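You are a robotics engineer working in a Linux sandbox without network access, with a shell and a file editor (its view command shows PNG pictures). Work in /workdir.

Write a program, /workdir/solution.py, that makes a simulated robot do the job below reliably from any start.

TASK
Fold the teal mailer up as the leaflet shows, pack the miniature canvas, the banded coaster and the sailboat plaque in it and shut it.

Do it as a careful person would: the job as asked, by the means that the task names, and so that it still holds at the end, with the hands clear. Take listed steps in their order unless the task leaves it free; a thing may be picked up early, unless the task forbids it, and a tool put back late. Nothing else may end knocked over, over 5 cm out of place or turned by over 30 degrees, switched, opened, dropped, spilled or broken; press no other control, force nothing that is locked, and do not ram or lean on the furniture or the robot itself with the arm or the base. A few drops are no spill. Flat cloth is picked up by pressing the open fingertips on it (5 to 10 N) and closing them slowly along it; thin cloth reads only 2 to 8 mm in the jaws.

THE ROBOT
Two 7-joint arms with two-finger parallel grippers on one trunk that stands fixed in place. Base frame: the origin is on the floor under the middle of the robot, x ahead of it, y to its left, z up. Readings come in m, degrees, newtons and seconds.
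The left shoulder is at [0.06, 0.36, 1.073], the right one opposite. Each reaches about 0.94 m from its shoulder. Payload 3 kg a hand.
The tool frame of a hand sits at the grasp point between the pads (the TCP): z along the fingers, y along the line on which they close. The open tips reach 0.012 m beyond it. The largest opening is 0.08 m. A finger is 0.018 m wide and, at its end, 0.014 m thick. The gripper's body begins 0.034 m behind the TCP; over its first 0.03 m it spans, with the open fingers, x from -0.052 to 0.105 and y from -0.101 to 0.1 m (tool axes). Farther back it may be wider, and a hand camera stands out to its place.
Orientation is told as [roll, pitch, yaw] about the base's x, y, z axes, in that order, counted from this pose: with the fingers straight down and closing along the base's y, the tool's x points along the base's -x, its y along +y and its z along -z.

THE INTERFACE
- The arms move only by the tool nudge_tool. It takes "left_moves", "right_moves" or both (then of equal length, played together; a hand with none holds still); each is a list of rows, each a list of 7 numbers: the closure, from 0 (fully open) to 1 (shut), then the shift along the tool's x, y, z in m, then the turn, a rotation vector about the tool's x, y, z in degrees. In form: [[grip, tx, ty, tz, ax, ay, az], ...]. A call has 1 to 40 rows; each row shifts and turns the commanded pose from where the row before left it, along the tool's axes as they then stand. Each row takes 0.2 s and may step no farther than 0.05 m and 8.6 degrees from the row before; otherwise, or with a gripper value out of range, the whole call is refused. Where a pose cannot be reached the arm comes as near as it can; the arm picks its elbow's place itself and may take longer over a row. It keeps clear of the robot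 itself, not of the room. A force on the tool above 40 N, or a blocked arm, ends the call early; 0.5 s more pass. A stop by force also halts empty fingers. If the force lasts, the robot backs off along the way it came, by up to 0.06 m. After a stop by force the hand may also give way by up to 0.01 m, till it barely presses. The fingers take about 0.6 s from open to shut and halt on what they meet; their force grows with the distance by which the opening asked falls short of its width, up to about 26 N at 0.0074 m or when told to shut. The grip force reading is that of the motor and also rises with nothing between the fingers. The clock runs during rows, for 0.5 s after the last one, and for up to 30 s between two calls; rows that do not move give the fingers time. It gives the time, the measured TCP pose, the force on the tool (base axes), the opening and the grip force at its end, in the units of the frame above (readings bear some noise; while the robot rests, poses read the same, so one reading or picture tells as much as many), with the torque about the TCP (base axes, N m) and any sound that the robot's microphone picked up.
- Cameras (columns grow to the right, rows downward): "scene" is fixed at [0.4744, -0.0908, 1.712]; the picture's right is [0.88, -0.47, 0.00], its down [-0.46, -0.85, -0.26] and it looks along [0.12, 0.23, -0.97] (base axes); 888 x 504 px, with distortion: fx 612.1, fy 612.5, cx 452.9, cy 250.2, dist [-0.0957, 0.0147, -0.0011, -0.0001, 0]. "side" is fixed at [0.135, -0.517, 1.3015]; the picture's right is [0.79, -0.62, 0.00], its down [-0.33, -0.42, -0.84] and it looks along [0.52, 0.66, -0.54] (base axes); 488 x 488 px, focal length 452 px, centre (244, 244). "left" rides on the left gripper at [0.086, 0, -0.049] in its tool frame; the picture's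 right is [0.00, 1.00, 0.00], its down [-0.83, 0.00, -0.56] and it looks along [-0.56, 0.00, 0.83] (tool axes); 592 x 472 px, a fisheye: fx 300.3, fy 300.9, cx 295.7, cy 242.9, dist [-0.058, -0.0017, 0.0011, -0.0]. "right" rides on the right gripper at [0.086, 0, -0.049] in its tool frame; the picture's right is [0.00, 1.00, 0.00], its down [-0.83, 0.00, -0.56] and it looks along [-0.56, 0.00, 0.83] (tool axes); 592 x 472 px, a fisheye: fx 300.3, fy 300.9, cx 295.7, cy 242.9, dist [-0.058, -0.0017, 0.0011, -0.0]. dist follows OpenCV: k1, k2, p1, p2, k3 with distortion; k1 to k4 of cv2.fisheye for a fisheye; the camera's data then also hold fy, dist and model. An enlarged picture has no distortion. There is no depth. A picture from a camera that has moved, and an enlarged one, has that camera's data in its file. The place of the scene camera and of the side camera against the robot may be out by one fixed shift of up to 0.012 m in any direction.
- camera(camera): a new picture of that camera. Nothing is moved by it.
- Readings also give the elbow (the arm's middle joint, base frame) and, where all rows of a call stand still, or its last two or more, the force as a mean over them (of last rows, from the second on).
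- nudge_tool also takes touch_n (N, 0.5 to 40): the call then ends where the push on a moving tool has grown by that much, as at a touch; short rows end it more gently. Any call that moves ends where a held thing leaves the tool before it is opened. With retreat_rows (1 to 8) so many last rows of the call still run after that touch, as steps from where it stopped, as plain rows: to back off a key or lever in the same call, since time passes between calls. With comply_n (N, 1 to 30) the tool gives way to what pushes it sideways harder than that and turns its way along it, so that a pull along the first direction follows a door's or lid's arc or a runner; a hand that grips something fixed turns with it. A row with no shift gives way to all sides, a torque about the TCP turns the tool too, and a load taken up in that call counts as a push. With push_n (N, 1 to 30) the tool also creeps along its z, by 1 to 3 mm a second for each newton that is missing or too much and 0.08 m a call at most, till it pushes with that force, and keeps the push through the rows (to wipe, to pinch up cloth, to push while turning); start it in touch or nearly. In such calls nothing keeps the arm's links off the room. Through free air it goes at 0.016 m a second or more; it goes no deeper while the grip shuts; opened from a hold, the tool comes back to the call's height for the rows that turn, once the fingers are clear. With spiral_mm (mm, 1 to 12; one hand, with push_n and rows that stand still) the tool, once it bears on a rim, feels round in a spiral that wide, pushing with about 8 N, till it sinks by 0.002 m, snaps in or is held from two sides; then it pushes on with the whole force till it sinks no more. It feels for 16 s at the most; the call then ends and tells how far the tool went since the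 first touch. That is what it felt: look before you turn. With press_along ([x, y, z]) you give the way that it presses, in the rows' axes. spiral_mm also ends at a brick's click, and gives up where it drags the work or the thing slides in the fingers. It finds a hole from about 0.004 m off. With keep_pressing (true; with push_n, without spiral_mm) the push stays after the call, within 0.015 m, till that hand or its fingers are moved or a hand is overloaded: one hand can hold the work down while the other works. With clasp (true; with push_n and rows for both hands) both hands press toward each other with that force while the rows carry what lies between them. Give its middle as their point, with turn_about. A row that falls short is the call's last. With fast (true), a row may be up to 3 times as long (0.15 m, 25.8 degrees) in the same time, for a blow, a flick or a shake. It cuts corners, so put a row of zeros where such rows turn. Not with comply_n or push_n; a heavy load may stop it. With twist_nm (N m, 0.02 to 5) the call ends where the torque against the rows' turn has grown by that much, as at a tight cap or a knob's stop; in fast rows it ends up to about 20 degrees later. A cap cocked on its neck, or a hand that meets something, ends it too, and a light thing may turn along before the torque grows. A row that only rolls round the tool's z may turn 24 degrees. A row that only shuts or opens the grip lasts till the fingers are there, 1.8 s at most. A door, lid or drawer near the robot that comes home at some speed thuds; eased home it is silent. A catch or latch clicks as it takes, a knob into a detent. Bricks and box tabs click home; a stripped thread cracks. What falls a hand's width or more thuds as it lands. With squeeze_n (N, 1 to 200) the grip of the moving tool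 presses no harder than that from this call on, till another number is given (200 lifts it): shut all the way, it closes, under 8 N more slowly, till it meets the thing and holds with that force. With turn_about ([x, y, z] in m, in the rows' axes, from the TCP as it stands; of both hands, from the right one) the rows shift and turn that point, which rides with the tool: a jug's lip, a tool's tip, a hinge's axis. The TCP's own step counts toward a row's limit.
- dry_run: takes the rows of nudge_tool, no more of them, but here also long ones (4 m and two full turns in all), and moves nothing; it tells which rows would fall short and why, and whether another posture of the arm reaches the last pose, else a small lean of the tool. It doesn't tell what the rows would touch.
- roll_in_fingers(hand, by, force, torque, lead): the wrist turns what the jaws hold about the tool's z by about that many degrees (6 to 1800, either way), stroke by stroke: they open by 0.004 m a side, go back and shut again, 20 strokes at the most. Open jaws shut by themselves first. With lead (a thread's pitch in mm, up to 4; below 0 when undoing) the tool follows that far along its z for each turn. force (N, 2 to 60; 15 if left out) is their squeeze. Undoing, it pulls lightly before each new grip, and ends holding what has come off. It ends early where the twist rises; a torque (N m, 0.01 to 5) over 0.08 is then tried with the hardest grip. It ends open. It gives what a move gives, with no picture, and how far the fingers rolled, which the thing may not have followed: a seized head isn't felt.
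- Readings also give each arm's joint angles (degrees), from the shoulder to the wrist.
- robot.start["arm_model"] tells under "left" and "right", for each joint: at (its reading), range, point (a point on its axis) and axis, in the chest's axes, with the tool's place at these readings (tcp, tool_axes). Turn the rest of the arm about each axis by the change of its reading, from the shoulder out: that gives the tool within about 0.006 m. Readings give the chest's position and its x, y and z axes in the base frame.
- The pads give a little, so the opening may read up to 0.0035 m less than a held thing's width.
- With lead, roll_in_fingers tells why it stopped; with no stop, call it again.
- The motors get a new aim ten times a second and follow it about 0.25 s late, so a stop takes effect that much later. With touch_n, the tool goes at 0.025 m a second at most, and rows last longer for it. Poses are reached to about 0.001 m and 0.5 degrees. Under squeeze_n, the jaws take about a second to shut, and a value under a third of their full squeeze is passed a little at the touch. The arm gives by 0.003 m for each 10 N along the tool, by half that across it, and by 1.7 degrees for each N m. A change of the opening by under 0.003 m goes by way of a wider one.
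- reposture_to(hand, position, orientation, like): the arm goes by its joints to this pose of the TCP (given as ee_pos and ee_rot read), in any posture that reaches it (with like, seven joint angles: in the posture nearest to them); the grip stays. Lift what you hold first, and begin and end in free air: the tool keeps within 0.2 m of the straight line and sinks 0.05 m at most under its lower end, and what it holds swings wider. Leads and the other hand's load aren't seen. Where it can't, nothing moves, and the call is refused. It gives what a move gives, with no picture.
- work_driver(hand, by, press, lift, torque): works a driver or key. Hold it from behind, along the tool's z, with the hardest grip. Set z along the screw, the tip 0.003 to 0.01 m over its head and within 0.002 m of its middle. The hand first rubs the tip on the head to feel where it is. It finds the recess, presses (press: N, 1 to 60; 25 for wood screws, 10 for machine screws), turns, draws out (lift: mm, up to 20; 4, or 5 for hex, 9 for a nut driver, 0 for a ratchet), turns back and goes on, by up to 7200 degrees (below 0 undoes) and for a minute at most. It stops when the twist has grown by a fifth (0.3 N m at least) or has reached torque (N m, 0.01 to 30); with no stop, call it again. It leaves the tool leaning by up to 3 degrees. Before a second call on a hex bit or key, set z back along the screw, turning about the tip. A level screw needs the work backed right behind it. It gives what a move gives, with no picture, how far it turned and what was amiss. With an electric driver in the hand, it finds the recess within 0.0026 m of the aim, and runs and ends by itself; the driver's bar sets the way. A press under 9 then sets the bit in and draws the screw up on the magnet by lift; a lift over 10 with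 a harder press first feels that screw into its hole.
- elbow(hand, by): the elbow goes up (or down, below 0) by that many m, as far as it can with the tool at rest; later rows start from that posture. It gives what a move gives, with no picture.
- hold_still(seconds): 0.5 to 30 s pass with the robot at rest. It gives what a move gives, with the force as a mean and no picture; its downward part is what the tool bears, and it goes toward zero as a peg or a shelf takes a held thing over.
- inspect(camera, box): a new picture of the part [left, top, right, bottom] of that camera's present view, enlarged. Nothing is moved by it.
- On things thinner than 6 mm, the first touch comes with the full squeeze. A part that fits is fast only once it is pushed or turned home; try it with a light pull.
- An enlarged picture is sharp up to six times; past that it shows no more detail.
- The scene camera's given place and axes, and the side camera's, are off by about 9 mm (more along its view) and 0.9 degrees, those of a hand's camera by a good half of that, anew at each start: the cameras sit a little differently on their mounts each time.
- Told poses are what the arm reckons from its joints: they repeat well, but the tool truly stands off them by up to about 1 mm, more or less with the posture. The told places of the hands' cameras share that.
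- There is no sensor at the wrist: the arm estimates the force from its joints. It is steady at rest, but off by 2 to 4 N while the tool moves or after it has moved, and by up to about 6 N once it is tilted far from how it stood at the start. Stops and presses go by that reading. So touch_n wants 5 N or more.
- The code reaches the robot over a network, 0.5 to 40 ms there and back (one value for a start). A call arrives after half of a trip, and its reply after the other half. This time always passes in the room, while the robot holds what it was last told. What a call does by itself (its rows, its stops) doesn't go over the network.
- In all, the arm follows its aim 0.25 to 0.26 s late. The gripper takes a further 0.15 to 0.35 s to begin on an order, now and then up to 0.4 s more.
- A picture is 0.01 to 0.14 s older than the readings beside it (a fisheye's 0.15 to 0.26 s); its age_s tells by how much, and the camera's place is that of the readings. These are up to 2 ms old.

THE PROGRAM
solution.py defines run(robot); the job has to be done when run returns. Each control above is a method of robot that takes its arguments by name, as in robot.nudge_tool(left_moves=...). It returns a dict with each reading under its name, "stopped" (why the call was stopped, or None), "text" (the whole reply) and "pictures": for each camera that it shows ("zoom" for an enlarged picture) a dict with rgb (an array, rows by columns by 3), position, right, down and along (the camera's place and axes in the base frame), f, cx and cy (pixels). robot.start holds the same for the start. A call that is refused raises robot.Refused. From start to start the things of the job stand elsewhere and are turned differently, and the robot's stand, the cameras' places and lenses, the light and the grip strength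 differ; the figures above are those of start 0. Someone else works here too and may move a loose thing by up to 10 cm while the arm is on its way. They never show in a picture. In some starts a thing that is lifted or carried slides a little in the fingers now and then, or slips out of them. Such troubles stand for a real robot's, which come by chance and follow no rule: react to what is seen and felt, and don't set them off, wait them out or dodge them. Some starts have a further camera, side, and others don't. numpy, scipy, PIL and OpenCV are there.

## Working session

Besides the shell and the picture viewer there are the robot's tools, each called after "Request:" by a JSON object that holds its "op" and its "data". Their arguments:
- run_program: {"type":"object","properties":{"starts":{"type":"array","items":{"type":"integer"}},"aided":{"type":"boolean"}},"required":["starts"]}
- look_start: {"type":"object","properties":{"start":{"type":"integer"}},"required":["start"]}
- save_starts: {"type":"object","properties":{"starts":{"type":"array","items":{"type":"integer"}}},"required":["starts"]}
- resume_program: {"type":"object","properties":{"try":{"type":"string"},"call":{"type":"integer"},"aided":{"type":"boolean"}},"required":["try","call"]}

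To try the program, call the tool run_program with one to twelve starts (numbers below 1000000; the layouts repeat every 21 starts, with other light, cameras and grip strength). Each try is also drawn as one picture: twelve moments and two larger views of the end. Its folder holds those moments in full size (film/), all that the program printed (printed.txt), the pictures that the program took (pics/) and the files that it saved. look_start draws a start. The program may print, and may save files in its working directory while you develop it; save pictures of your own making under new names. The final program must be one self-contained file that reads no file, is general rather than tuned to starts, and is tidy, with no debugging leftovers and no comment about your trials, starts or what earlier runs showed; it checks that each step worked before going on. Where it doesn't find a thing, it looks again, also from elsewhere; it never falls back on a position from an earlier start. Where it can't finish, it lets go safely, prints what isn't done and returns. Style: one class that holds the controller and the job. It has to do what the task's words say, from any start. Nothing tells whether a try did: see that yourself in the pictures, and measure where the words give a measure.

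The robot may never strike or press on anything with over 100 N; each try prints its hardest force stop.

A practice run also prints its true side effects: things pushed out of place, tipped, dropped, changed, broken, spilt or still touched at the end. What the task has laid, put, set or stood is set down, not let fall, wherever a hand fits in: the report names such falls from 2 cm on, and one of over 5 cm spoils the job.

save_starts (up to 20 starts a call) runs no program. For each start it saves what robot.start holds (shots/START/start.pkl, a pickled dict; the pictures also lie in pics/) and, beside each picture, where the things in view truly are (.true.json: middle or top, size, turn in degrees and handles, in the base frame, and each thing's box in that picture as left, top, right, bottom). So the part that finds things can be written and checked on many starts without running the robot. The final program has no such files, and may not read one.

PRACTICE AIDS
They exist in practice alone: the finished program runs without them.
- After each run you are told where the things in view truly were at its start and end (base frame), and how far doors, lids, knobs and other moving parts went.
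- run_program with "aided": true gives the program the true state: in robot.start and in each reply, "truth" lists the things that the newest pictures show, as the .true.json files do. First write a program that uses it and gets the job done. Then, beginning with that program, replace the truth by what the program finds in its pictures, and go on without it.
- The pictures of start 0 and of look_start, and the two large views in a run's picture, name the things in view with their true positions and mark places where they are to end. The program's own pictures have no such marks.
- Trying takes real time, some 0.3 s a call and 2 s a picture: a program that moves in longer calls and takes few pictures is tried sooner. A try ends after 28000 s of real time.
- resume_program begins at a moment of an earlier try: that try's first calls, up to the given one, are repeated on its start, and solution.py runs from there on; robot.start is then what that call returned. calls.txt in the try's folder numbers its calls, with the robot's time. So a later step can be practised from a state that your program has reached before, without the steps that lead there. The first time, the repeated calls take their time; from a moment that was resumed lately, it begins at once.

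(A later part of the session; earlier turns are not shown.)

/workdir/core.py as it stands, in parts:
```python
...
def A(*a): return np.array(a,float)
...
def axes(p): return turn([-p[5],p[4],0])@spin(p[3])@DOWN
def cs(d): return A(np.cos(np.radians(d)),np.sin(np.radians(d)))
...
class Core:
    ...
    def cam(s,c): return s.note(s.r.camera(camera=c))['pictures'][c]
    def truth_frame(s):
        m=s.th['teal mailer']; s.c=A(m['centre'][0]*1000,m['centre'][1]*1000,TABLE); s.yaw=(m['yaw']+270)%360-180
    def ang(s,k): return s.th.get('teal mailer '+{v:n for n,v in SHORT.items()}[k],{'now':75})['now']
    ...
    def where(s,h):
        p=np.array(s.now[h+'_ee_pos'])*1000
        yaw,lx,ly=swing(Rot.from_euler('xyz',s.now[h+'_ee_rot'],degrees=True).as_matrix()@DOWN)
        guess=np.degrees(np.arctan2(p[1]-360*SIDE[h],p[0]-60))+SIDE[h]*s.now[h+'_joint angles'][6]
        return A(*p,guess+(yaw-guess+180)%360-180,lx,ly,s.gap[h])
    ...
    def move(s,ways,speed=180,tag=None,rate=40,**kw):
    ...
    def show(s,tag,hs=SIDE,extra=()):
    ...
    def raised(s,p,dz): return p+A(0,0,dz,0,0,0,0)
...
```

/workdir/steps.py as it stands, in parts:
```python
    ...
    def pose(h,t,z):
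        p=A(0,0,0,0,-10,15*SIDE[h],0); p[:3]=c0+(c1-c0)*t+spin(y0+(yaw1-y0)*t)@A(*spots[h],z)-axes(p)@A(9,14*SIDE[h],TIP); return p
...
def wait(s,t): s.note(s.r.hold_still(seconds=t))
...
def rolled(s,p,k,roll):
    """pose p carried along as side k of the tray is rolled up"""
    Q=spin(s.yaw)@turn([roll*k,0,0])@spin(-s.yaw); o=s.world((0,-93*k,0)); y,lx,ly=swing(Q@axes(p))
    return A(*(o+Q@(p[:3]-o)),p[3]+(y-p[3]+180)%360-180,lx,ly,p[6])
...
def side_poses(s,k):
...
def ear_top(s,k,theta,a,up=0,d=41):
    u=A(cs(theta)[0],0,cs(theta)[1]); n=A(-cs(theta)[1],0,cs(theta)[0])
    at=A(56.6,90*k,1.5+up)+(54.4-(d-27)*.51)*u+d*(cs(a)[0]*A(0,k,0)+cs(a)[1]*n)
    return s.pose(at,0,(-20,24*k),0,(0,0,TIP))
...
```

```bash
cd /workdir; cat steps.py; cat geo.py
```

```text
from core import *
L,R='left','right'
def drag(s,spots,c1,yaw1,force=10):
    c0,y0=s.c.copy(),s.yaw
    def pose(h,t,z):
        p=A(0,0,0,0,-10,15*SIDE[h],0); p[:3]=c0+(c1-c0)*t+spin(y0+(yaw1-y0)*t)@A(*spots[h],z)-axes(p)@A(9,14*SIDE[h],TIP); return p
    s.move({h:pose(h,0,50) for h in spots}); s.move({h:pose(h,0,6) for h in spots},80)
    s.move({h:pose(h,0,2.5) for h in spots},6)
    n=int(abs(yaw1-y0)/4)+2
    s.move({h:[pose(h,0,2.5)]*5+[pose(h,t,2.5) for t in np.linspace(0,1,n)[1:]] for h in spots},50,push_n=force,tag='drag')
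    s.move({h:[s.raised(s.where(h),d) for d in (8,70)] for h in spots},tag='up')
def front(s):
    hp=s.pose((52,-28,3),90,(0,-20),80,point=(9,0,TIP))
    B=lambda x,z,lean=-30:s.pose((x,35,z),0,(lean,0),0,(-9,0,TIP))
    s.move({R:s.raised(hp,50),L:B(-135,60)})
    s.press(R,hp,16)
    s.move({L:[B(-130,0),B(-120,-18),B(-103,-18)]},80,tag='under')
    s.move({L:[B(-103,0),B(-98,18),B(-85,34),B(-58,42,-20)]},50,tag='90')
    s.move({L:B(-100,42,-10)},tag='off')
    P=lambda a,gap=0,r=40:s.pose((-56.5-r*cs(a)[0],32,1.5+r*cs(a)[1]),-90,(a-90,0),gap)
    s.lift(R,80); s.move({R:s.pose((60,-200,120),90,(0,-20),80),L:B(-100,90,0)})
    s.move({L:[P(75,60,80),P(75,60)]})
    s.move({L:P(75)},tag='pinch'); print(s.now['left_gripper_force'])
    s.move({L:[P(90),P(100),P(112)]},30,tag='112',rate=20)
    s.move({L:[P(100),P(92)]},30,tag='92',rate=20)
    s.move({L:P(92,60)},tag='open'); s.cam('side')
    s.note(s.r.hold_still(seconds=10)); s.show('10s')

def wait(s,t): s.note(s.r.hold_still(seconds=t))
def hold_chain(s,k,force=20):
    h=HAND[k]; hp=s.pose((0,178*k,3),-90*k,(0,15*k),80,point=(9,0,TIP))
    s.move({h:s.raised(hp,70)}); s.press(h,hp,force)
def front_crease(s,h=L,y=20):
    C=lambda t,r=46:s.pose((-56.5-r*cs(t)[0]-1.5*cs(t)[1],y,1.5+r*cs(t)[1]-1.5*cs(t)[0]),0,(-15,5*SIDE[h]),0,(-9,0,TIP))
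    s.move({h:[s.raised(C(10,65),70),C(10,65),C(15)]},120)
    s.move({h:[C(t) for t in range(30,131,10)]+[C(140)]},80); wait(s,5); s.show('F held',[h])
    s.move({h:[C(120),C(100),C(80),C(60),C(60,100)]},120,tag='F set')
def ear_pose(s,k,e,theta,a,r,rho,yaw,lean,gap=0,back=0,out=0):
    u=A(e*cs(theta)[0],0,cs(theta)[1]); n=A(-e*cs(theta)[1],0,cs(theta)[0]); y=A(0,k,0)
    d=cs(a)[0]*y+cs(a)[1]*n; m=cs(a)[1]*y-cs(a)[0]*n
    w=np.abs(axes(A(0,0,0,yaw,*lean)).T@m)
    return s.pose(A(56.5*e,90*k,1.5)+rho*u+r*d+m*(1.5+back+w@[9,7 if gap else 14,4]),yaw,lean,gap,(0,k*(gap/2+7) if gap else 0,TIP-4+out))
def front_ear_way(s,k,theta=80):
    E=lambda a,r,**kw:ear_pose(s,k,-1,theta,a,r,32,0,(0,12*k),**kw)
    return [E(0,38,back=12,out=60),E(0,38,back=12)],[E(a,38-a*.04) for a in (0,25,50,75,100,118)]
def back_ear_way(s,k,theta=72):
    E=lambda a,yaw,lx,ly,**kw:ear_pose(s,k,1,theta,a,42-a*.06,37,yaw*k,(lx,ly*k),60,**kw)
    return [E(0,-72,-7,30,back=9,out=60),E(0,-72,-7,30,back=9)],[E(*v) for v in ((0,-72,-7,30),(25,-65,-7,32),(50,-50,-10,32),(75,-42,-8,28),(100,-30,-10,22),(118,-24,-12,18))]
def ears(s,k):
    h=HAND[k]
    a,b=back_ear_way(s,k,s.ang('B')); s.move({h:a},tag='behind'); s.move({h:b},60); wait(s,3); s.show('eB held',[h]); s.cam('side')
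    p=b[2]; s.move({h:[b[-2],b[-3],p,p-np.r_[axes(p)[:,2]*60,0,0,0,0]]},100,tag='eB set')
    s.cam('scene'); s.truth_frame()
    a,b=front_ear_way(s,k,s.ang('F')); s.move({h:a}); s.move({h:b},60); wait(s,3); s.show('eF held',[h])
    s.move({h:[b[-2],b[-3],b[-4],s.raised(b[-4],60)]},100,tag='eF set')
def rolled(s,p,k,roll):
    """pose p carried along as side k of the tray is rolled up"""
    Q=spin(s.yaw)@turn([roll*k,0,0])@spin(-s.yaw); o=s.world((0,-93*k,0)); y,lx,ly=swing(Q@axes(p))
    return A(*(o+Q@(p[:3]-o)),p[3]+(y-p[3]+180)%360-180,lx,ly,p[6])
def grip_front(s,k,lean=0,gap=0,r=45):
    return s.pose((-56.5+r*cs(lean)[1],64*k,1.5+r*cs(lean)[0]),-90*k,(lean,17*k),gap,(0,0,0))
def side_poses(s,k):
    pad=lambda y,z,lean=44,gap=80:s.pose((0,y*k,z),0,(-6*(lean<20),lean*k),gap,(0,k*gap/2,TIP))
    lead=lambda y,z,lean=30,gap=50:s.pose((0,y*k,z),0,(0,lean*k),gap,(0,-k*(gap/2+14),TIP))
    arc=lambda a,lean,r=106:pad(93.3+r*cs(a)[0]+2*cs(a)[1],1.5+r*cs(a)[1]-2*cs(a)[0],lean)
    return dict(near=[(pad(235,30),10),(pad(226,-22),10),(pad(209,-22),10)],
      up=[(pad(209,-6),10),(pad(206,20),7),(pad(199,40),3),(pad(188,56,48),0),(pad(172,57,54),0),(arc(39,55,85),0),(arc(55,55,77),0),(arc(72,52,71),0),(arc(92,50,66),0)],
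      back=[(arc(70,50,72),0),(arc(48,55,84),0),(arc(36,55,90),0),(arc(36,50,140),0),(arc(52,35,160),0),(lead(170,135),0),(lead(205,110),0),(lead(200,68),0)],
      fold=[(lead(160,80),0),(lead(125,92),0),(lead(95,96),0),(lead(68,88),0),(lead(48,70,30,42),0)],
      over=[(pad(96,43,15,40),0),(pad(96,42,5,38),0)],
      fork=[(pad(96,34,0,32),0),(pad(96,26,0,24),0),(pad(96,24,0,17),0)],shut=[(s.pose((0,90*k,24),0,(0,0),0),0)])
def side(s,k):
    h,o=HAND[k],HAND[-k]; W=side_poses(s,k); f=s.ang('F')-90; G=grip_front(s,-k,f)
    s.move({o:[grip_front(s,-k,f,50,110),grip_front(s,-k,f,50)],h:[s.raised(rolled(s,W['near'][0][0],k,10),20)]*2}); s.move({o:grip_front(s,-k,f)},tag='pinch')
    s.move({o:[G,rolled(s,G,k,10)]},60,tag='rolled')
    for n,w in W.items():
        for p,roll in w:
            p=rolled(s,p,k,roll); g=rolled(s,G,k,roll)
            s.move({h:[p,p],o:[g,g]},80); s.show(n,[h])
            if n in ('over','fork'): s.cam(h)
        s.cam(h)
    s.move({h:s.where(h)+A(0,0,0,0,0,0,30)},tag='open'); s.lift(h,70,'up'); s.cam(h); s.show('end')
def base_pose(s,k): return s.pose((94,68*k,3),-90*k,(0,22*k),80,point=(9,0,TIP))
def front_wall(s,k=-1,over=3.5):
    h,o=HAND[k],HAND[-k]
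    B=lambda x,z,side=0:s.pose((x,45*k,z),-90*k,(-14,side*k),80,(0,-40*k,TIP))
    C=lambda t,r=48:B(-56.5-r*cs(t)[0]-1.5*cs(t)[1],1.5+r*cs(t)[1]-1.5*cs(t)[0],5)
    edge=280 if s.c[0]<450 else 380; dx=edge-25-(s.c[0]-114.5); hp=base_pose(s,-k)
    s.move({o:s.raised(hp,50)}); s.press(o,hp,8)
    p=s.where(o); down=list(axes(p).T@A(0,0,-1))
    s.move({o:[p]*4+[p+A(dx,0,0,0,0,0,0)]},40,push_n=8,press_along=down,tag='drag'); s.move({o:[s.where(o)]*6},push_n=16,press_along=down,keep_pressing=True)
    s.cam('scene'); s.truth_frame()
    s.move({h:[B(-124,60),B(-124,5)]}); s.move({h:B(-122,-8)},30,tag='down')
    arc=lambda t:B(-56.5-58*cs(t)[0]-1.5*cs(t)[1]+2+over*max(0,1-t/70),58*cs(t)[1]+1.5-1.5*cs(t)[0]-8,t/20)
    s.move({h:arc(0)},20,tag='on'); w=s.where(h)
    s.move({h:[w+arc(10)-arc(0)]+[arc(t) for t in range(20,101,10)]+[C(t) for t in (115,130,140,146)]},60); wait(s,5); s.cam(h); s.show('F held',[h])
    s.move({h:[C(120),C(100),C(80),C(60)]},120); s.cam(h); s.show('F set',[h])
def back_wall(s,k=-1):
    h,o=HAND[k],HAND[-k]
    def P(th,lean,gap=0,r=44,y=62,d=113.1): return s.pose((56.6-d*cs(th)[0]+r*cs(lean)[1],y*k,1.5+d*cs(th)[1]+r*cs(lean)[0]),-90*k,(lean,14*k),gap,(0,0,0))
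    s.move({h:P(0,-12,60)}); s.move({h:P(0,-12)},tag='pinch'); s.move({h:P(0,0)})
    s.lift(o,90); s.c[0]=min(s.c[0],470); s.move({h:P(0,0)},60,tag='pull')
    hp=s.pose((196,-98*k,3),180*k,(8,-12*k),0,point=(9,14*k,TIP)); s.move({o:[s.pose((170,-130*k,100),135*k,(5,-15*k)),s.raised(hp,60)]},tag='over'); s.press(o,hp,16)
    lean=lambda th:max(0,(th-70)*.3)
    s.move({h:[P(t,lean(t),d=114) for t in range(10,141,10)]},80); wait(s,5); s.cam(h); s.cam(o); s.show('B held')
    s.move({h:[P(t,lean(t),d=114) for t in range(130,89,-10)]},100)
    s.move({o:[s.raised(s.where(o),10),s.pose((215,-140*k,70),180*k,(8,-12*k)),s.pose((190,-330*k,200),130*k,(0,-10*k))]})
    s.move({h:[P(t,-t*(90-t)/90,d=115) for t in range(80,-1,-10)]},80); s.cam(h); s.cam('scene'); s.show('down')
def ear_grip(s,k,theta,a=90,gap=0,out=0,lean=18,side=10):
    u=A(cs(theta)[0],0,cs(theta)[1]); n=A(-cs(theta)[1],0,cs(theta)[0])
    at=A(56.6,90*k,1.5)+43*u+31*(cs(a)[0]*A(0,k,0)+cs(a)[1]*n)
    return s.pose(at,(a-90)*k,(90-theta-lean,side*k),gap,(0,0,out))
def recrease(s,k=-1):
    h=HAND[k]
    def P(lean,gap=0,r=44): return s.pose((-56.5+r*cs(lean)[1],62*k,2.5+r*cs(lean)[0]),-90*k,(lean,14*k),gap,(0,0,0))
    s.c[0]=460 if s.c[0]<400 else 540; s.c[1]=140; s.yaw=0
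    s.move({h:[s.raised(s.where(h),4),s.raised(P(0),3),P(0)]},80); hold_chain(s,-k,25)
    C=lambda t,r=48:s.pose((-56.5-r*cs(t)[0]-1.5*cs(t)[1],-22*k,1.5+r*cs(t)[1]-1.5*cs(t)[0]),-90*k,(-22,8*k),50,(0,-25*k,TIP))
    s.move({h:[P(-22),P(-22,50)]}); s.cam(h); s.show('open',[h])
    s.move({h:[C(25,52)+A(0,0,8,0,0,0,0),C(40,52)]}); s.move({h:[C(t,54-t*.06) for t in (60,75,90,105,120,132,142)]},100); s.show('arc',[h])
    s.move({h:[s.where(h)]*25},push_n=12,press_along=list(axes(s.where(h)).T@spin(s.yaw)@A(.5,0,-.87))); s.cam(h); s.show('F held',[h])
    s.move({h:[C(130),C(110),C(90),C(70),s.raised(C(70),60)]},120); s.cam(h); s.show('F set',[h])
def ear_top(s,k,theta,a,up=0,d=41):
    u=A(cs(theta)[0],0,cs(theta)[1]); n=A(-cs(theta)[1],0,cs(theta)[0])
    at=A(56.6,90*k,1.5+up)+(54.4-(d-27)*.51)*u+d*(cs(a)[0]*A(0,k,0)+cs(a)[1]*n)
    return s.pose(at,0,(-20,24*k),0,(0,0,TIP))
def side2(s,k):
    h,o=HAND[k],HAND[-k]; W=side_poses(s,k); f=s.ang('F')-90; G=grip_front(s,-k,f)
    s.move({o:[grip_front(s,-k,f,50,110),grip_front(s,-k,f,50)],h:[s.raised(rolled(s,W['near'][0][0],k,10),20)]*2}); s.move({o:grip_front(s,-k,f)},tag='pinch')
    G=grip_front(s,-k,0); s.move({o:[G,rolled(s,G,k,10)]},60,tag='rolled')
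    for n in ('near','up','back','fold','over'):
        s.joints=False
        for p,roll in W[n]: s.move({h:[rolled(s,p,k,roll)],o:[rolled(s,G,k,roll)]},80); s.cam(h); s.show(n,[h])
"""offline clearance model: card panels (mailer frame, mm) against a hand"""
from lib import *
def _pan():
    P={}
    def add(n,par,hp,ax,poly): P[n]=(par,A(*hp,1.5),A(*ax,0),np.array(poly,float))
    add('base',None,(0,0),(1,0),[(-56.5,-93),(56.6,-93),(56.6,93),(-56.5,93)])
    add('F','base',(-56.5,0),(0,1),[(-114.5,-90),(-56.5,-90),(-56.5,90),(-114.5,90)])
    add('B','base',(56.6,0),(0,-1),[(114.6,-90),(56.6,-90),(56.6,90),(114.6,90)])
    add('lid','B',(114.6,0),(0,-1),[(114.6,-82),(224,-82),(224,82),(114.6,82)])
    add('tuck','lid',(224,0),(0,-1),[(224,-78),(254,-78),(270,-72),(276,-56),(276,56),(270,72),(254,78),(224,78)])
    for S,s in (('L',1),('R',-1)):
        m=lambda p:[(x,y*s) for x,y in p]
        add(S+'o','base',(0,93.3*s),(s,0),m([(-58.5,93.3),(58.5,93.3),(58.5,151.3),(-58.5,151.3)]))
        add(S+'t',S+'o',(0,151.3*s),(s,0),m([(-56,151.3),(56,151.3),(56,158.1),(-56,158.1)]))
        add(S+'i',S+'t',(0,158.1*s),(s,0),m([(-54,158.1),(54,158.1),(51,217),(-51,217)]))
        for E,e in (('F',-1),('B',1)):
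            add('e'+S+E,E,(0,90*s),(s,0),m([(60*e,90),(113*e,90),(111*e,117),(98*e,142.5),(60*e,142.5)]))
        add('w'+S,'lid',(0,82*s),(s,0),m([(117,82),(121,98),(137,115),(165,131),(200,131),(218,82)]))
    return P
PAN=_pan()
def _pts(poly):
    e=np.vstack([np.linspace(a,b,int(np.linalg.norm(b-a)/3)+2) for a,b in zip(poly,np.roll(poly,-1,0))])
    lo,hi=poly.min(0),poly.max(0); g=np.stack(np.meshgrid(np.arange(lo[0],hi[0],6),np.arange(lo[1],hi[1],6)),-1).reshape(-1,2)
    p=np.vstack([e,g[[cv2.pointPolygonTest(poly.astype(np.float32),tuple(map(float,x)),False)>0 for x in g]]]); return np.c_[p,np.full(len(p),1.5)]
PTS={n:_pts(v[3]) for n,v in PAN.items()}
def fk(q):
    T={}
    for n,(par,hp,ax,_) in PAN.items():
        R,t=T[par] if par else (np.eye(3),np.zeros(3)); r=Rv(ax,q.get(n,0))
        T[n]=(R@r,R@(hp-r@hp)+t)
    return T
def card(q): return {n:PTS[n]@R.T+t for n,(R,t) in fk(q).items()}
def boxes(w):
    b={'body':(-20,20,-101,101,-100,-34),'small':(-52,-28,-19,19,-85,-46),'cam':(69,106,-15,15,-73,-34),'stalk':(20,70,-6,6,-92,-58),'bulge':(-31,31,-90,90,-140,-90)}
    for s,n in ((1,'+'),(-1,'-')):
        b['tip'+n]=(-9,9,*sorted((s*w/2,s*(w/2+14))),-6,12.4)
        b['neck'+n]=(-9.5,9.5,*sorted((s*(w/2+7),s*(w/2+20))),-20,-6)
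        b['root'+n]=(-10.5,10.5,*sorted((s*(w/2+4),s*(w/2+26))),-34,-20)
    return {k:np.array(v,float).reshape(3,2) for k,v in b.items()}
def sdf(P,p,R,w):
    L=(P-p)@R; out={}
    for k,b in boxes(w).items():
        d=np.maximum(b[:,0]-L,L-b[:,1]); out[k]=np.linalg.norm(np.maximum(d,0),axis=1)+np.minimum(d.max(1),0)
    d=np.c_[np.hypot(L[:,0],L[:,1])-50,np.maximum(L[:,2]+103,-290-L[:,2])]; out['wrist']=np.linalg.norm(np.maximum(d,0),axis=1)+np.minimum(d.max(1),0)
    return out
def hand_pts(p,R,w):
    o={}
    for k,b in boxes(w).items():
        o[k]=np.stack(np.meshgrid(*[np.linspace(*a,max(2,int((a[1]-a[0])/12))) for a in b]),-1).reshape(-1,3)@R.T+p
    a,z=np.meshgrid(np.linspace(0,6.28,20),np.linspace(-290,-103,12)); o['wrist']=np.c_[50*np.cos(a).ravel(),50*np.sin(a).ravel(),z.ravel()]@R.T+p
    return o
def clear(q,p,R,w,skip=(),n=3,other=None):
    C=card(q) if isinstance(q,dict) else q[0]; res=[]
    names=np.concatenate([[k]*len(v) for k,v in C.items()]); P=np.vstack(list(C.values()))
    for k,d in sdf(P,p,R,w).items():
        if not any(k.startswith(s) for s in skip): i=d.argmin(); res.append((round(d[i]-1.5,1),k,str(names[i])))
    for k,v in hand_pts(p,R,w).items():
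        if not any(k.startswith(s) for s in skip): res.append((round(v[:,2].min(),1),k,'table'))
    if other:
        for k2,v in hand_pts(*other).items():
            for k,d in sdf(v,p,R,w).items(): res.append((round(d.min(),1),k,'other '+k2))
    return [(float(a),b,c) for a,b,c in sorted(res)[:n]]
def ori(yaw,lx=0,ly=0):
    """hand at yaw, its top leaning lx deg toward +x and ly deg toward +y"""
    m=np.hypot(lx,ly); return (Rv([-ly,lx,0],m) if m else np.eye(3))@rot_of([0,0,yaw])
```

```bash
cd /workdir; cat >> steps.py <<'EOF'
def hold_front(s,k,lean=0,gap=0,r=46,y=36):
    return s.pose((-56.5+r*cs(lean)[1],y*k,1.5+r*cs(lean)[0]),-90*k,(lean,13*k),gap,(0,0,0))
def chain_pose(s,k,a,phi,gap=0,out=0,r=48):
    y,z=A(93.3,1.5)+58*cs(a)+6.8*cs((a+phi)/2)+(r+out)*cs(phi)
    return s.pose((0,y*k,z),0,(0,(90-phi)*k),gap,(0,0,0))
def raise_chain(s,k,roll=18):
    h,o=HAND[k],HAND[-k]; f=s.ang('F')-90; G=hold_front(s,-k); C=lambda *a,**kw:chain_pose(s,k,*a,**kw)
    s.move({o:[hold_front(s,-k,f,50,110),hold_front(s,-k,f,50)],h:[s.raised(rolled(s,C(0,16,60,45),k,roll),30)]*2}); s.move({o:hold_front(s,-k,f)},tag='pinch')
    s.move({o:[G,rolled(s,G,k,roll)]},60,tag='rolled')
    s.move({h:[rolled(s,C(0,16,60,d),k,roll) for d in (45,0)]},80); s.cam(h); s.show('at',[h])
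    s.move({h:rolled(s,C(0,16),k,roll)}); s.cam(h); s.show('pinch',[h]); s.joints=False
    for a,phi,ro in ((15,38,9),(30,55,0),(50,72,0),(70,85,0),(88,92,0)):
        s.move({h:rolled(s,C(a,phi),k,ro),o:rolled(s,G,k,ro)},60); s.cam(h); s.show('raise')
    s.joints=True
    s.move({h:[C(88,92,8),C(80,85,10),C(70,75,14),C(62,68,40)]},60); s.cam(h); s.show('free')
EOF
cat > solution.py <<'EOF'
import sys; sys.path.insert(0,'/workdir')
from steps import *
@guarded
def run(s):
    s.cam('scene'); s.cam('left'); s.truth_frame(); raise_chain(s,-1)
EOF
```

```text
(no output)
```

Request:
{"op": "resume_program", "data": {"try": "054_start11", "call": 84, "aided": true}}

```text
start 11: the program ran to its end; ended at 156 s after 21 calls; force stops 0; side effects: mailer front is still touched; mailer right inner is still touched; picture: runs/058_start11/film.png
truly, at the start (base frame, m): teal mailer middle [0.391, 0.138, 0.741], turned -91.0 degrees; miniature canvas middle [0.67, -0.128, 0.748], turned -156.0 degrees; teal mailer inside top [0.395, 0.138, 0.743], turned -91.0 degrees; banded coaster middle [0.64, -0.042, 0.748], turned 84.0 degrees; sailboat plaque middle [0.455, -0.146, 0.749], turned 91.0 degrees; teal mailer left back ear middle [0.478, 0.251, 0.741], turned to 0.0 degrees (shut 90.0, open 0.0); teal mailer left lid wing middle [0.564, 0.238, 0.741], turned to 0.0 degrees (shut 90.0, open 0.0); teal mailer left wall top middle [0.394, 0.293, 0.741], turned to 0.0 degrees (shut 90.0, open 0.0); teal mailer left outer wall middle [0.394, 0.261, 0.741], turned to -0.0 degrees (shut 90.0, open 0.0); teal mailer left inner wall middle [0.395, 0.325, 0.741], turned to 0.0 degrees (shut 90.0, open 0.0); teal mailer back wall middle [0.476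, 0.136, 0.741], turned to -0.0 degrees (shut 90.0, open 0.0); teal mailer lid middle [0.56, 0.134, 0.741], turned to -0.0 degrees (shut 90.0, open 0.0); holed disc middle [0.535, 0.459, 0.75], turned -90.0 degrees; teal mailer tuck flap middle [0.64, 0.132, 0.741], turned to -0.0 degrees (shut 90.0, open 0.0); top knob middle [0.37, 0.464, 0.76], turned -90.0 degrees; teal mailer left front ear middle [0.309, 0.255, 0.741], turned to -0.0 degrees (shut 90.0, open 0.0)
truly, at the end (base frame, m): teal mailer middle [0.47, 0.142, 0.742], turned -88.0 degrees; miniature canvas middle [0.67, -0.128, 0.748], turned -156.0 degrees; teal mailer inside top [0.474, 0.143, 0.743], turned -88.0 degrees; banded coaster middle [0.64, -0.042, 0.748], turned 84.0 degrees; sailboat plaque middle [0.455, -0.146, 0.749], turned 91.0 degrees; teal mailer right inner wall middle [0.474, -0.006, 0.817], turned to 2.1 degrees (shut 90.0, open 0.0); teal mailer front wall middle [0.413, 0.141, 0.77], turned to 89.6 degrees (shut 90.0, open 0.0); teal mailer right wall top middle [0.473, 0.011, 0.789], turned to 6.8 degrees (shut 90.0, open 0.0); teal mailer left front ear middle [0.433, 0.24, 0.769], turned to 70.1 degrees (shut 90.0, open 0.0); teal mailer right outer wall middle [0.473, 0.031, 0.764], turned to 50.7 degrees (shut 90.0, open 0.0); teal mailer right back ear middle [0.519, 0.045, 0.776], turned to 68.8 degrees (shut 90.0, open 0.0); teal mailer right front ear middle [0.44, 0.05, 0.769], turned to 86.3 degrees (shut 90.0, open 0.0); teal mailer right lid wing middle [0.573, 0.042, 0.846], turned to 0.3 degrees (shut 90.0, open 0.0); teal mailer left outer wall middle [0.466, 0.265, 0.743], turned to 3.3 degrees (shut 90.0, open 0.0); teal mailer left back ear middle [0.514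, 0.244, 0.776], turned to 64.6 degrees (shut 90.0, open 0.0); teal mailer back wall middle [0.538, 0.144, 0.768], turned to 66.2 degrees (shut 90.0, open 0.0)
truly, parts that move: teal mailer left back ear turns from 90 (shut) to 0 (open) degrees: 0 at the start, 0 to 64.8 on the way, 64.6 at the end; teal mailer left lid wing turns from 90 (shut) to 0 (open) degrees: 0 at the start, 0 to 0 on the way, 0 at the end; teal mailer left wall top turns from 90 (shut) to 0 (open) degrees: 0 at the start, -0.6 to 0.6 on the way, 0.6 at the end; teal mailer left outer wall turns from 90 (shut) to 0 (open) degrees: -0 at the start, -0 to 15.6 on the way, 3.3 at the end; teal mailer left inner wall turns from 90 (shut) to 0 (open) degrees: 0 at the start, 0 to 0.6 on the way, 0.6 at the end; teal mailer back wall turns from 90 (shut) to 0 (open) degrees: -0 at the start, -0 to 68.2 on the way, 66.2 at the end; teal mailer lid turns from 90 (shut) to 0 (open) degrees: -0 at the start, -0 to -0 on the way, -0 at the end; teal mailer tuck flap turns from 90 (shut) to 0 (open) degrees: -0 at the start, -0 to -0 on the way, -0 at the end
[144] pinch |L [-65 33 34] F[-1 -2 0] op2.8 q[ 44 19 -7 144 138 4 -188] | F=75 B=68 eLF=70 eLB=65 eRF=71 M[1, 2, 2] 2/0
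[146] rolled |L [-56 48 53] F[-3 -2 2] op2.8 q[ 11 12 11 153 85 26 -148] | F=88 Lo=16 M[2, 7, 29] 0/16
[147] at |R [ 0 -175 99] F[-2 1 -2] op59.6 q[-48 65 67 144 -2 0 -1] | eRB=66 M[2, 7, 29] 0/16
[148] pinch |R [ 0 -175 100] F[-3 1 -2] op2.5 q[-48 64 67 144 -2 1 -1] | Ro=5 Rt=6 Ri=6 eLF=72 M[2, 7, 29] 0/16
[149] raise |L [-57 39 45] F[-2 1 2] op2.8 |R [ 1 -175 84] F[-1 -1 -2] op2.5 | Lo=8 Ro=15 Rt=13 Ri=11 eLF=70 M[1, 2, 15] 0/8
[150] raise |L [-56 35 36] F[-3 3 2] op3.4 |R [ 1 -170 65] F[ 1 -3 -1] op2.5 | F=85 Lo=3 Ro=27 Rt=17 eRF=74 M[4, 2, 2] 0/0
[151] raise |L [-57 34 35] F[-2 6 3] op2.8 |R [ -1 -145 87] F[ 1 -4 2] op2.5 | F=90 Ro=47 Ri=9 eRF=87 M[0, 3, 1] 1/0
[152] raise |L [-57 34 35] F[-3 9 4] op2.8 |R [ 0 -116 101] F[-1 -5 9] op2.5 | B=66 Ro=68 Rt=13 Ri=5 eRB=79 M[0, 2, 1] 1/0
[154] raise |L [-57 32 35] F[0 7 2] op2.8 |R [ 0 -92 105] F[-2 -1 13] op2.5 | Ro=88 Rt=6 Ri=-2 eRF=89 eRB=89 M[1, 1, 1] 1/0
[156] free |L [-56 29 35] F[-1 -1 1] op2.8 q[ -2 18 31 155 43 4 -103] |R [ -1 -138 85] F[0 0 0] op40.0 q[ -2 28 40 135 8 11 23] | Ro=51 Ri=2 eRF=86 eRB=69 M[1, -4, 2] 0/0
```

View /workdir/runs/058_start11/film.png

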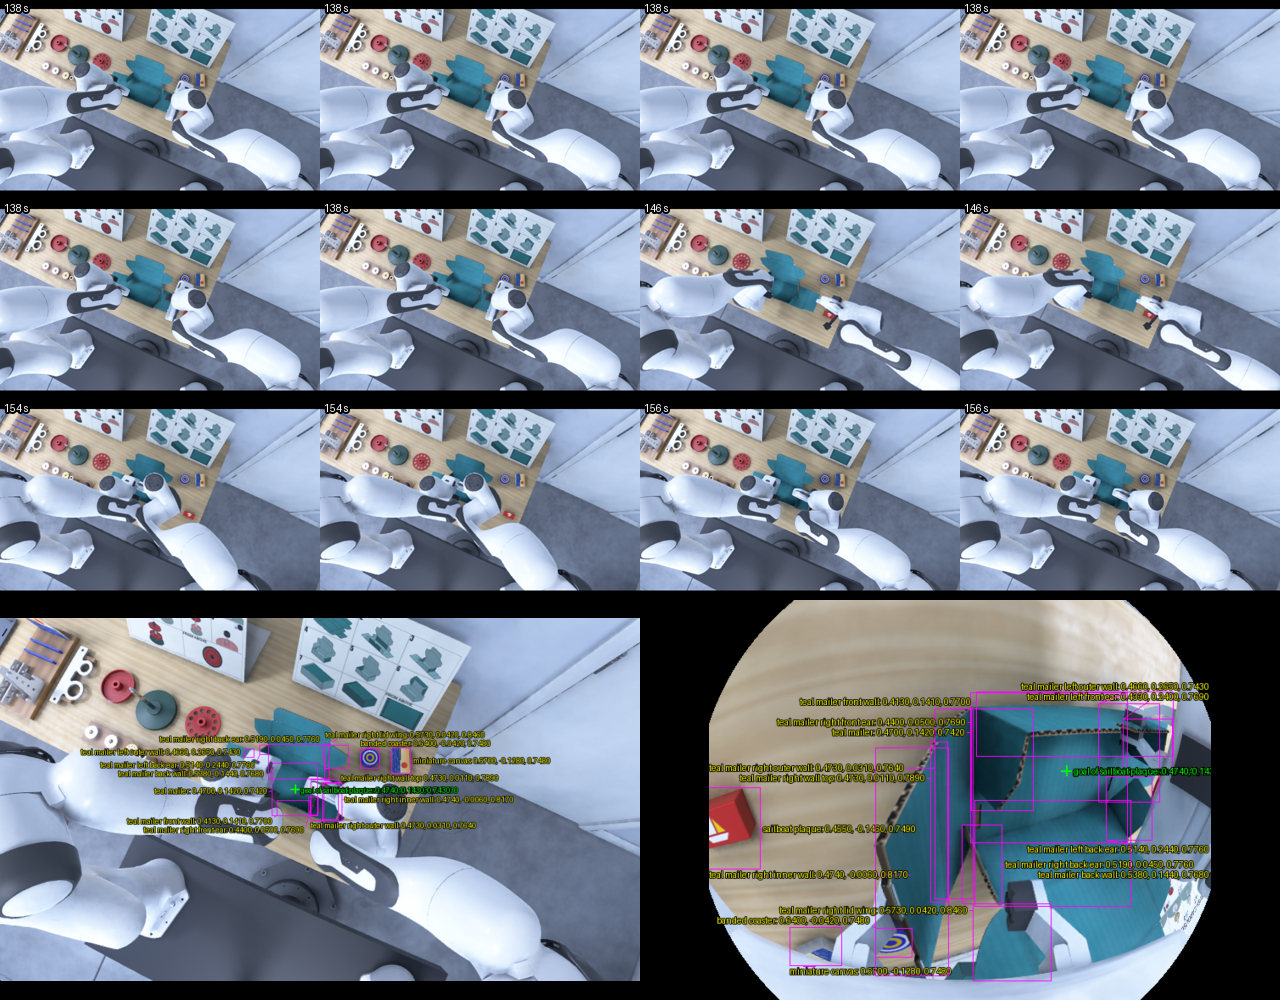

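```bash
cd /workdir; cat runs/058_start11/calls.txt | tail -30 | cut -c1-100; cat view.py
```

```text
76 126.4 s nudge_tool
77 126.4 s camera
78 128.8 s nudge_tool
79 131.4 s nudge_tool
80 134.9 s hold_still
81 136.6 s nudge_tool
82 136.6 s camera
83 137.9 s nudge_tool
84 137.9 s camera
85 137.9 s camera
86 137.9 s camera
87 142.3 s nudge_tool
88 143.8 s nudge_tool
89 145.6 s nudge_tool
90 147.1 s nudge_tool
91 147.1 s camera
92 148.5 s nudge_tool
93 148.5 s camera
94 149.4 s nudge_tool
95 149.4 s camera
96 150.3 s nudge_tool
97 150.3 s camera
98 151.4 s nudge_tool
99 151.4 s camera
100 152.5 s nudge_tool
101 152.5 s camera
102 154.2 s nudge_tool
103 154.2 s camera
104 156.1 s nudge_tool
105 156.1 s camera
"""view.py RUN item...: f3 = film frame 3, p12 = picture number 12 (p-1 = last); writes v/a.png"""
import sys,glob
from PIL import Image
d=sorted(glob.glob(f'runs/*{sys.argv[1]}*'))[-1] if sys.argv[1]!='-' else sorted(glob.glob('runs/*'))[-1]
F=sorted(glob.glob(d+'/film/*')); P=[p for p in sorted(glob.glob(d+'/pics/*.png')) if '/000_' not in p]
ims=[Image.open((F if a[0]=='f' else P)[int(a[1:])]).convert('RGB') for a in sys.argv[2:]]
ims=[i.resize((i.width*440//i.height,440)) for i in ims]; rows=[[]]
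for i in ims:
    if sum(j.width for j in rows[-1])+i.width>1800: rows.append([])
    rows[-1].append(i)
W=Image.new('RGB',(max(sum(j.width for j in r) for r in rows),440*len(rows)))
for k,r in enumerate(rows):
    x=0
    for i in r: W.paste(i,(x,440*k)); x+=i.width
W.save('v/a.png'); print(d,len(P))
```

```bash
cd /workdir; cat >> steps.py <<'EOF'
def hold_ear(s,k,force=8):
    h=HAND[k]; th,a=s.ang('B'),s.ang('e'+'RL'[k>0]+'B'); T=lambda t,up=0:ear_top(s,k,t,a,up)
    s.move({h:T(th,50)}); s.move({h:T(th,8)},60); s.move({h:T(th,-8)},8,touch_n=5); s.cam(h); s.show('touch',[h])
    w=s.where(h); down=list(axes(w).T@A(0,0,-1))
    s.move({h:[w]*3+[w+T(t)-T(th) for t in np.linspace(th,90,6)[1:]]+[w+T(90)-T(th)]*4},25,push_n=force,press_along=down,keep_pressing=True); s.cam(h); s.cam('scene'); s.show('upright',[h])
EOF
cat > solution.py <<'EOF'
import sys; sys.path.insert(0,'/workdir')
from steps import *
@guarded
def run(s):
    s.cam('scene'); s.cam('left'); s.cam('right'); s.truth_frame(); k=-1; h,o=R,L; W=side_poses(s,k)
    s.move({h:[chain_pose(s,k,55,60,50,40),W['back'][-2][0],W['back'][-1][0]],o:[hold_front(s,-k,-8,40),hold_front(s,-k,-8,40,120),hold_front(s,-k,-8,40,120)]}); s.cam('scene'); s.cam(h); s.show('free'); s.truth_frame()
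    hold_ear(s,-k); s.truth_frame(); W=side_poses(s,k); s.joints=False
    for n in ('fold','over','fork'):
        for p,_ in W[n]: s.move({h:p},60); s.cam(h); s.show(n,[h])
EOF
```

```text
(no output)
```

Request:
{"op": "resume_program", "data": {"try": "058_start11", "call": 105, "aided": true}}

```text
start 11: the program ran to its end; ended at 181 s after 33 calls; force stops 0; side effects: mailer left back ear is still touched; picture: runs/059_start11/film.png
truly, at the start (base frame, m): teal mailer middle [0.391, 0.138, 0.741], turned -91.0 degrees; miniature canvas middle [0.67, -0.128, 0.748], turned -156.0 degrees; teal mailer inside top [0.395, 0.138, 0.743], turned -91.0 degrees; banded coaster middle [0.64, -0.042, 0.748], turned 84.0 degrees; sailboat plaque middle [0.455, -0.146, 0.749], turned 91.0 degrees; teal mailer left back ear middle [0.478, 0.251, 0.741], turned to 0.0 degrees (shut 90.0, open 0.0); teal mailer left lid wing middle [0.564, 0.238, 0.741], turned to 0.0 degrees (shut 90.0, open 0.0); teal mailer left wall top middle [0.394, 0.293, 0.741], turned to 0.0 degrees (shut 90.0, open 0.0); teal mailer left outer wall middle [0.394, 0.261, 0.741], turned to -0.0 degrees (shut 90.0, open 0.0); teal mailer left inner wall middle [0.395, 0.325, 0.741], turned to 0.0 degrees (shut 90.0, open 0.0); teal mailer back wall middle [0.476, 0.136, 0.741], turned to -0.0 degrees (shut 90.0, open 0.0); teal mailer lid middle [0.56, 0.134, 0.741], turned to -0.0 degrees (shut 90.0, open 0.0); holed disc middle [0.535, 0.459, 0.75], turned -90.0 degrees; teal mailer tuck flap middle [0.64, 0.132, 0.741], turned to -0.0 degrees (shut 90.0, open 0.0); top knob middle [0.37, 0.464, 0.76], turned -90.0 degrees; teal mailer left front ear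 middle [0.309, 0.255, 0.741], turned to -0.0 degrees (shut 90.0, open 0.0)
truly, at the end (base frame, m): teal mailer middle [0.486, 0.165, 0.741], turned -83.0 degrees; miniature canvas middle [0.67, -0.128, 0.748], turned -156.0 degrees; banded coaster middle [0.64, -0.042, 0.748], turned 84.0 degrees; sailboat plaque middle [0.451, -0.088, 0.749], turned 92.0 degrees; teal mailer right front ear middle [0.461, 0.06, 0.772], turned to 64.7 degrees (shut 90.0, open 0.0); teal mailer left back ear middle [0.507, 0.252, 0.768], turned to 103.9 degrees (shut 90.0, open 0.0); teal mailer right outer wall middle [0.501, 0.043, 0.742], turned to 0.5 degrees (shut 90.0, open 0.0); teal mailer left front ear middle [0.438, 0.258, 0.772], turned to 69.9 degrees (shut 90.0, open 0.0); teal mailer right back ear middle [0.531, 0.069, 0.768], turned to 64.2 degrees (shut 90.0, open 0.0); teal mailer left outer wall middle [0.471, 0.286, 0.742], turned to 2.0 degrees (shut 90.0, open 0.0); teal mailer right wall top middle [0.505, 0.011, 0.742], turned to 5.2 degrees (shut 90.0, open 0.0); teal mailer left lid wing middle [0.521, 0.273, 0.855], turned to -0.0 degrees (shut 90.0, open 0.0); teal mailer left wall top middle [0.467, 0.318, 0.744], turned to 0.6 degrees (shut 90.0, open 0.0); teal mailer right inner wall middle [0.509, -0.021, 0.746], turned to 0.8 degrees (shut 90.0, open 0.0); teal mailer left inner wall middle [0.463, 0.35, 0.745], turned to 0.5 degrees (shut 90.0, open 0.0); teal mailer right lid wing middle [0.545, 0.068, 0.855], turned to 3.5 degrees (shut 90.0, open 0.0)
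truly, parts that move: teal mailer left back ear turns from 90 (shut) to 0 (open) degrees: 0 at the start, 0 to 103.9 on the way, 103.9 at the end; teal mailer left lid wing turns from 90 (shut) to 0 (open) degrees: 0 at the start, 0 to 0 on the way, -0 at the end; teal mailer left wall top turns from 90 (shut) to 0 (open) degrees: 0 at the start, -0.6 to 0.6 on the way, 0.6 at the end; teal mailer left outer wall turns from 90 (shut) to 0 (open) degrees: -0 at the start, -0 to 15.6 on the way, 2 at the end; teal mailer left inner wall turns from 90 (shut) to 0 (open) degrees: 0 at the start, 0 to 0.6 on the way, 0.5 at the end; teal mailer back wall turns from 90 (shut) to 0 (open) degrees: -0 at the start, -0 to 91.8 on the way, 91.7 at the end; teal mailer lid turns from 90 (shut) to 0 (open) degrees: -0 at the start, -0 to 1.9 on the way, 1.9 at the end; teal mailer tuck flap turns from 90 (shut) to 0 (open) degrees: -0 at the start, -0 to -0 on the way, -0 at the end
[158] free |L [-72 34 108] F[-1 -2 0] op39.8 q[ -20 -2 57 162 58 8 -107] |R [ 0 -234 48] F[-3 0 -1] op50.1 q[-29 37 52 144 11 4 1] | F=83 B=66 Lo=3 Ro=40 Rt=6 eLF=70 eLB=65 eRF=77 eRB=66 M[1, 1, 1] 0/0
[164] touch |L [ 43 108 61] F[-2 -1 0] op0.0 q[ -24 22 39 140 114 5 -102] | B=68 eLB=62 lid=2 M[0, -1, 1] 0/0
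[168] upright |L [ 20 108 44] F[ 0 -1 7] op0.0 q[ -18 22 33 141 124 9 -112] | B=92 Ro=2 M[4, -4, 5] 0/2
[169] fold |R [ 1 -194 61] F[-1 1 -2] op50.1 | eRF=71 eRB=64 M[0, 0, 5] 0/2
[171] fold |R [ -1 -158 72] F[-2 0 -2] op50.1 | M[0, 0, 5] 0/2
[172] fold |R [ 1 -129 77] F[-2 0 -1] op50.1 | M[0, 0, 5] 0/2
[173] fold |R [ 2 -104 69] F[-1 -4 1] op50.1 | eLB=71 wR=8 M[5, 5, 5] 2/2
[174] fold |R [ -2 -77 52] F[-2 1 -1] op42.0 | Ro=1 eLB=103 wR=4 M[13, 26, 1] 5/0
[176] over |R [ 0 -77 48] F[-1 1 -1] op40.0 | M[13, 26, 1] 5/0
[177] over |R [ 0 -77 43] F[-1 1 0] op37.8 | M[13, 26, 1] 5/0
[179] fork |R [ 0 -80 34] F[0 0 1] op31.9 | M[13, 26, 1] 5/0
[180] fork |R [ 0 -84 27] F[0 1 0] op23.8 | M[13, 26, 1] 5/0
[181] fork |R [ 1 -87 24] F[-1 1 0] op16.8 | eRF=65 M[13, 26, 1] 5/0
```

```bash
cd /workdir; ls runs/059_start11/pics | tr '\n' ' '; /usr/bin/env python3 view.py 059 p3 p4 p5 p6 p7 p8
```

```text
133_right.json 133_right.png 134_scene.json 134_scene.png 135_left.json 135_left.png 136_right.json 136_right.png 138_scene.json 138_scene.png 139_right.json 139_right.png 143_left.json 143_left.png 146_left.json 146_left.png 147_scene.json 147_scene.png 149_right.json 149_right.png 151_right.json 151_right.png 153_right.json 153_right.png 155_right.json 155_right.png 157_right.json 157_right.png 159_right.json 159_right.png 162_right.json 162_right.png 164_right.json 164_right.png 166_right.json 166_right.png 168_right.json 168_right.png runs/059_start11 19
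```

View /workdir/v/a.png

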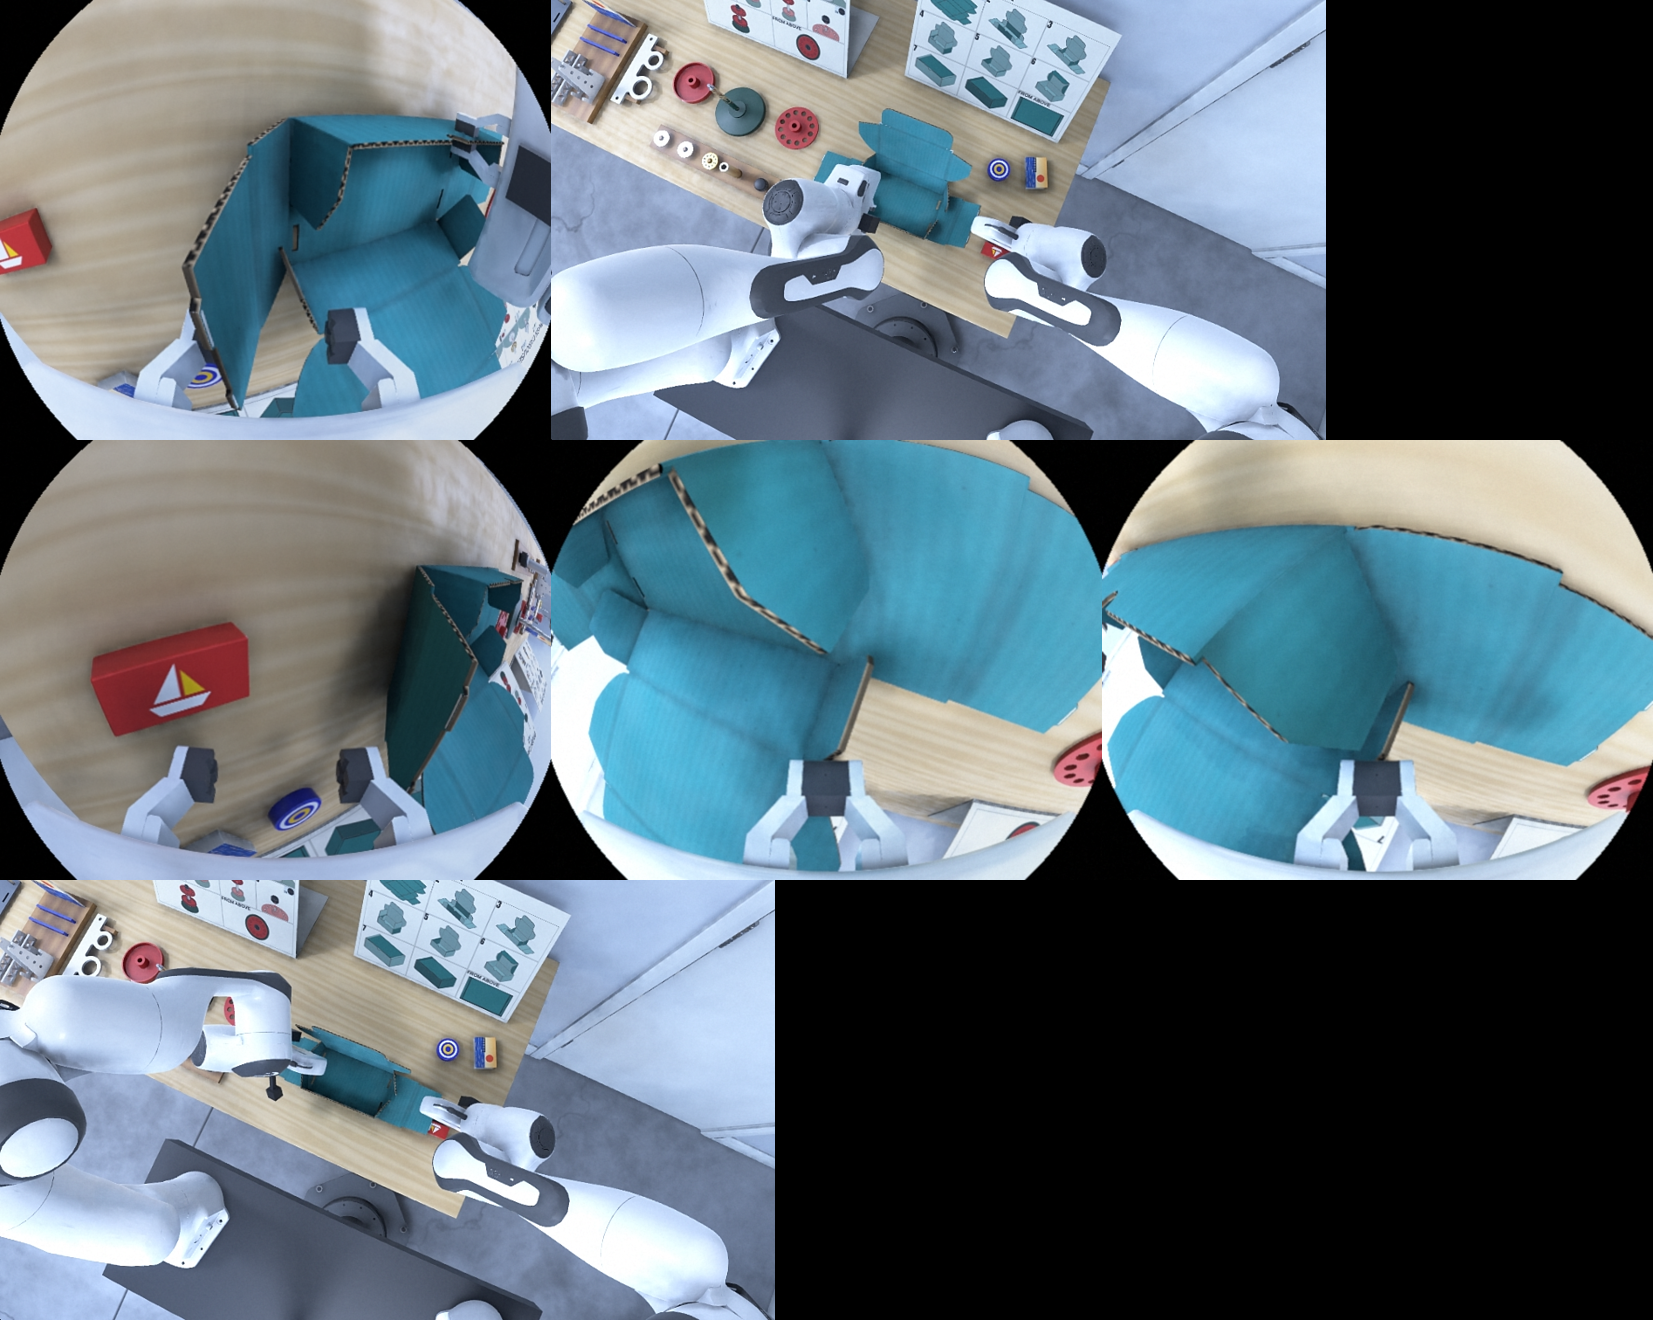

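```bash
cd /workdir; python3 - <<'EOF'
t=open('steps.py').read()
t=t.replace("r=46,y=36):","r=46,y=58):").replace("(lean,13*k),gap,(0,0,0))\ndef chain_pose","(lean,18*k),gap,(0,0,0))\ndef chain_pose").replace("def raise_chain(s,k,roll=18)","def raise_chain(s,k,roll=16)")
t=t.replace("""        s.move({h:rolled(s,C(a,phi),k,ro),o:rolled(s,G,k,ro)},60); s.cam(h); s.show('raise')
    s.joints=True
    s.move({h:[C(88,92,8),C(80,85,10),C(70,75,14),C(62,68,40)]},60); s.cam(h); s.show('free')
""","""        s.move({h:rolled(s,C(a,phi),k,ro),o:rolled(s,G,k,ro)},60)
    wait(s,3); s.cam(h); s.show('raised'); s.joints=True
    s.move({h:[C(88,92,8),C(80,85,10),C(70,75,14),C(55,62,40),C(45,55,50,5),C(45,55,50,45)]},60); s.cam(h); s.show('free')
def push_over(s,k):
    h=HAND[k]; lead=lambda y,z,lean=30,gap=50:s.pose((0,y*k,z),0,(-6,lean*k),gap,(0,-k*(gap/2+14),TIP))
    pad=lambda y,z,lean,gap:s.pose((0,y*k,z),0,(-6,lean*k),gap,(0,k*gap/2,TIP))
    s.move({h:[lead(215,105),lead(200,58)]}); s.joints=False
    for p in (lead(165,68),lead(130,84),lead(95,92),lead(68,86),lead(48,70,30,42),pad(96,43,15,40),pad(96,42,8,38)): s.move({h:p},60); s.cam(h); s.show('over',[h])
""")
open('steps.py','w').write(t)
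EOF
cat > solution.py <<'EOF'
import sys; sys.path.insert(0,'/workdir')
from steps import *
@guarded
def run(s):
    s.cam('scene'); s.cam('left'); s.truth_frame(); k=-1; h,o=R,L
    raise_chain(s,k); s.truth_frame(); push_over(s,k)
    s.move({o:[hold_front(s,-k,-5,40),hold_front(s,-k,-5,40,120)]}); s.cam(h); s.show('free'); s.truth_frame()
    hold_ear(s,-k); s.cam(h); s.show('all')
EOF
```

```text
(no output)
```

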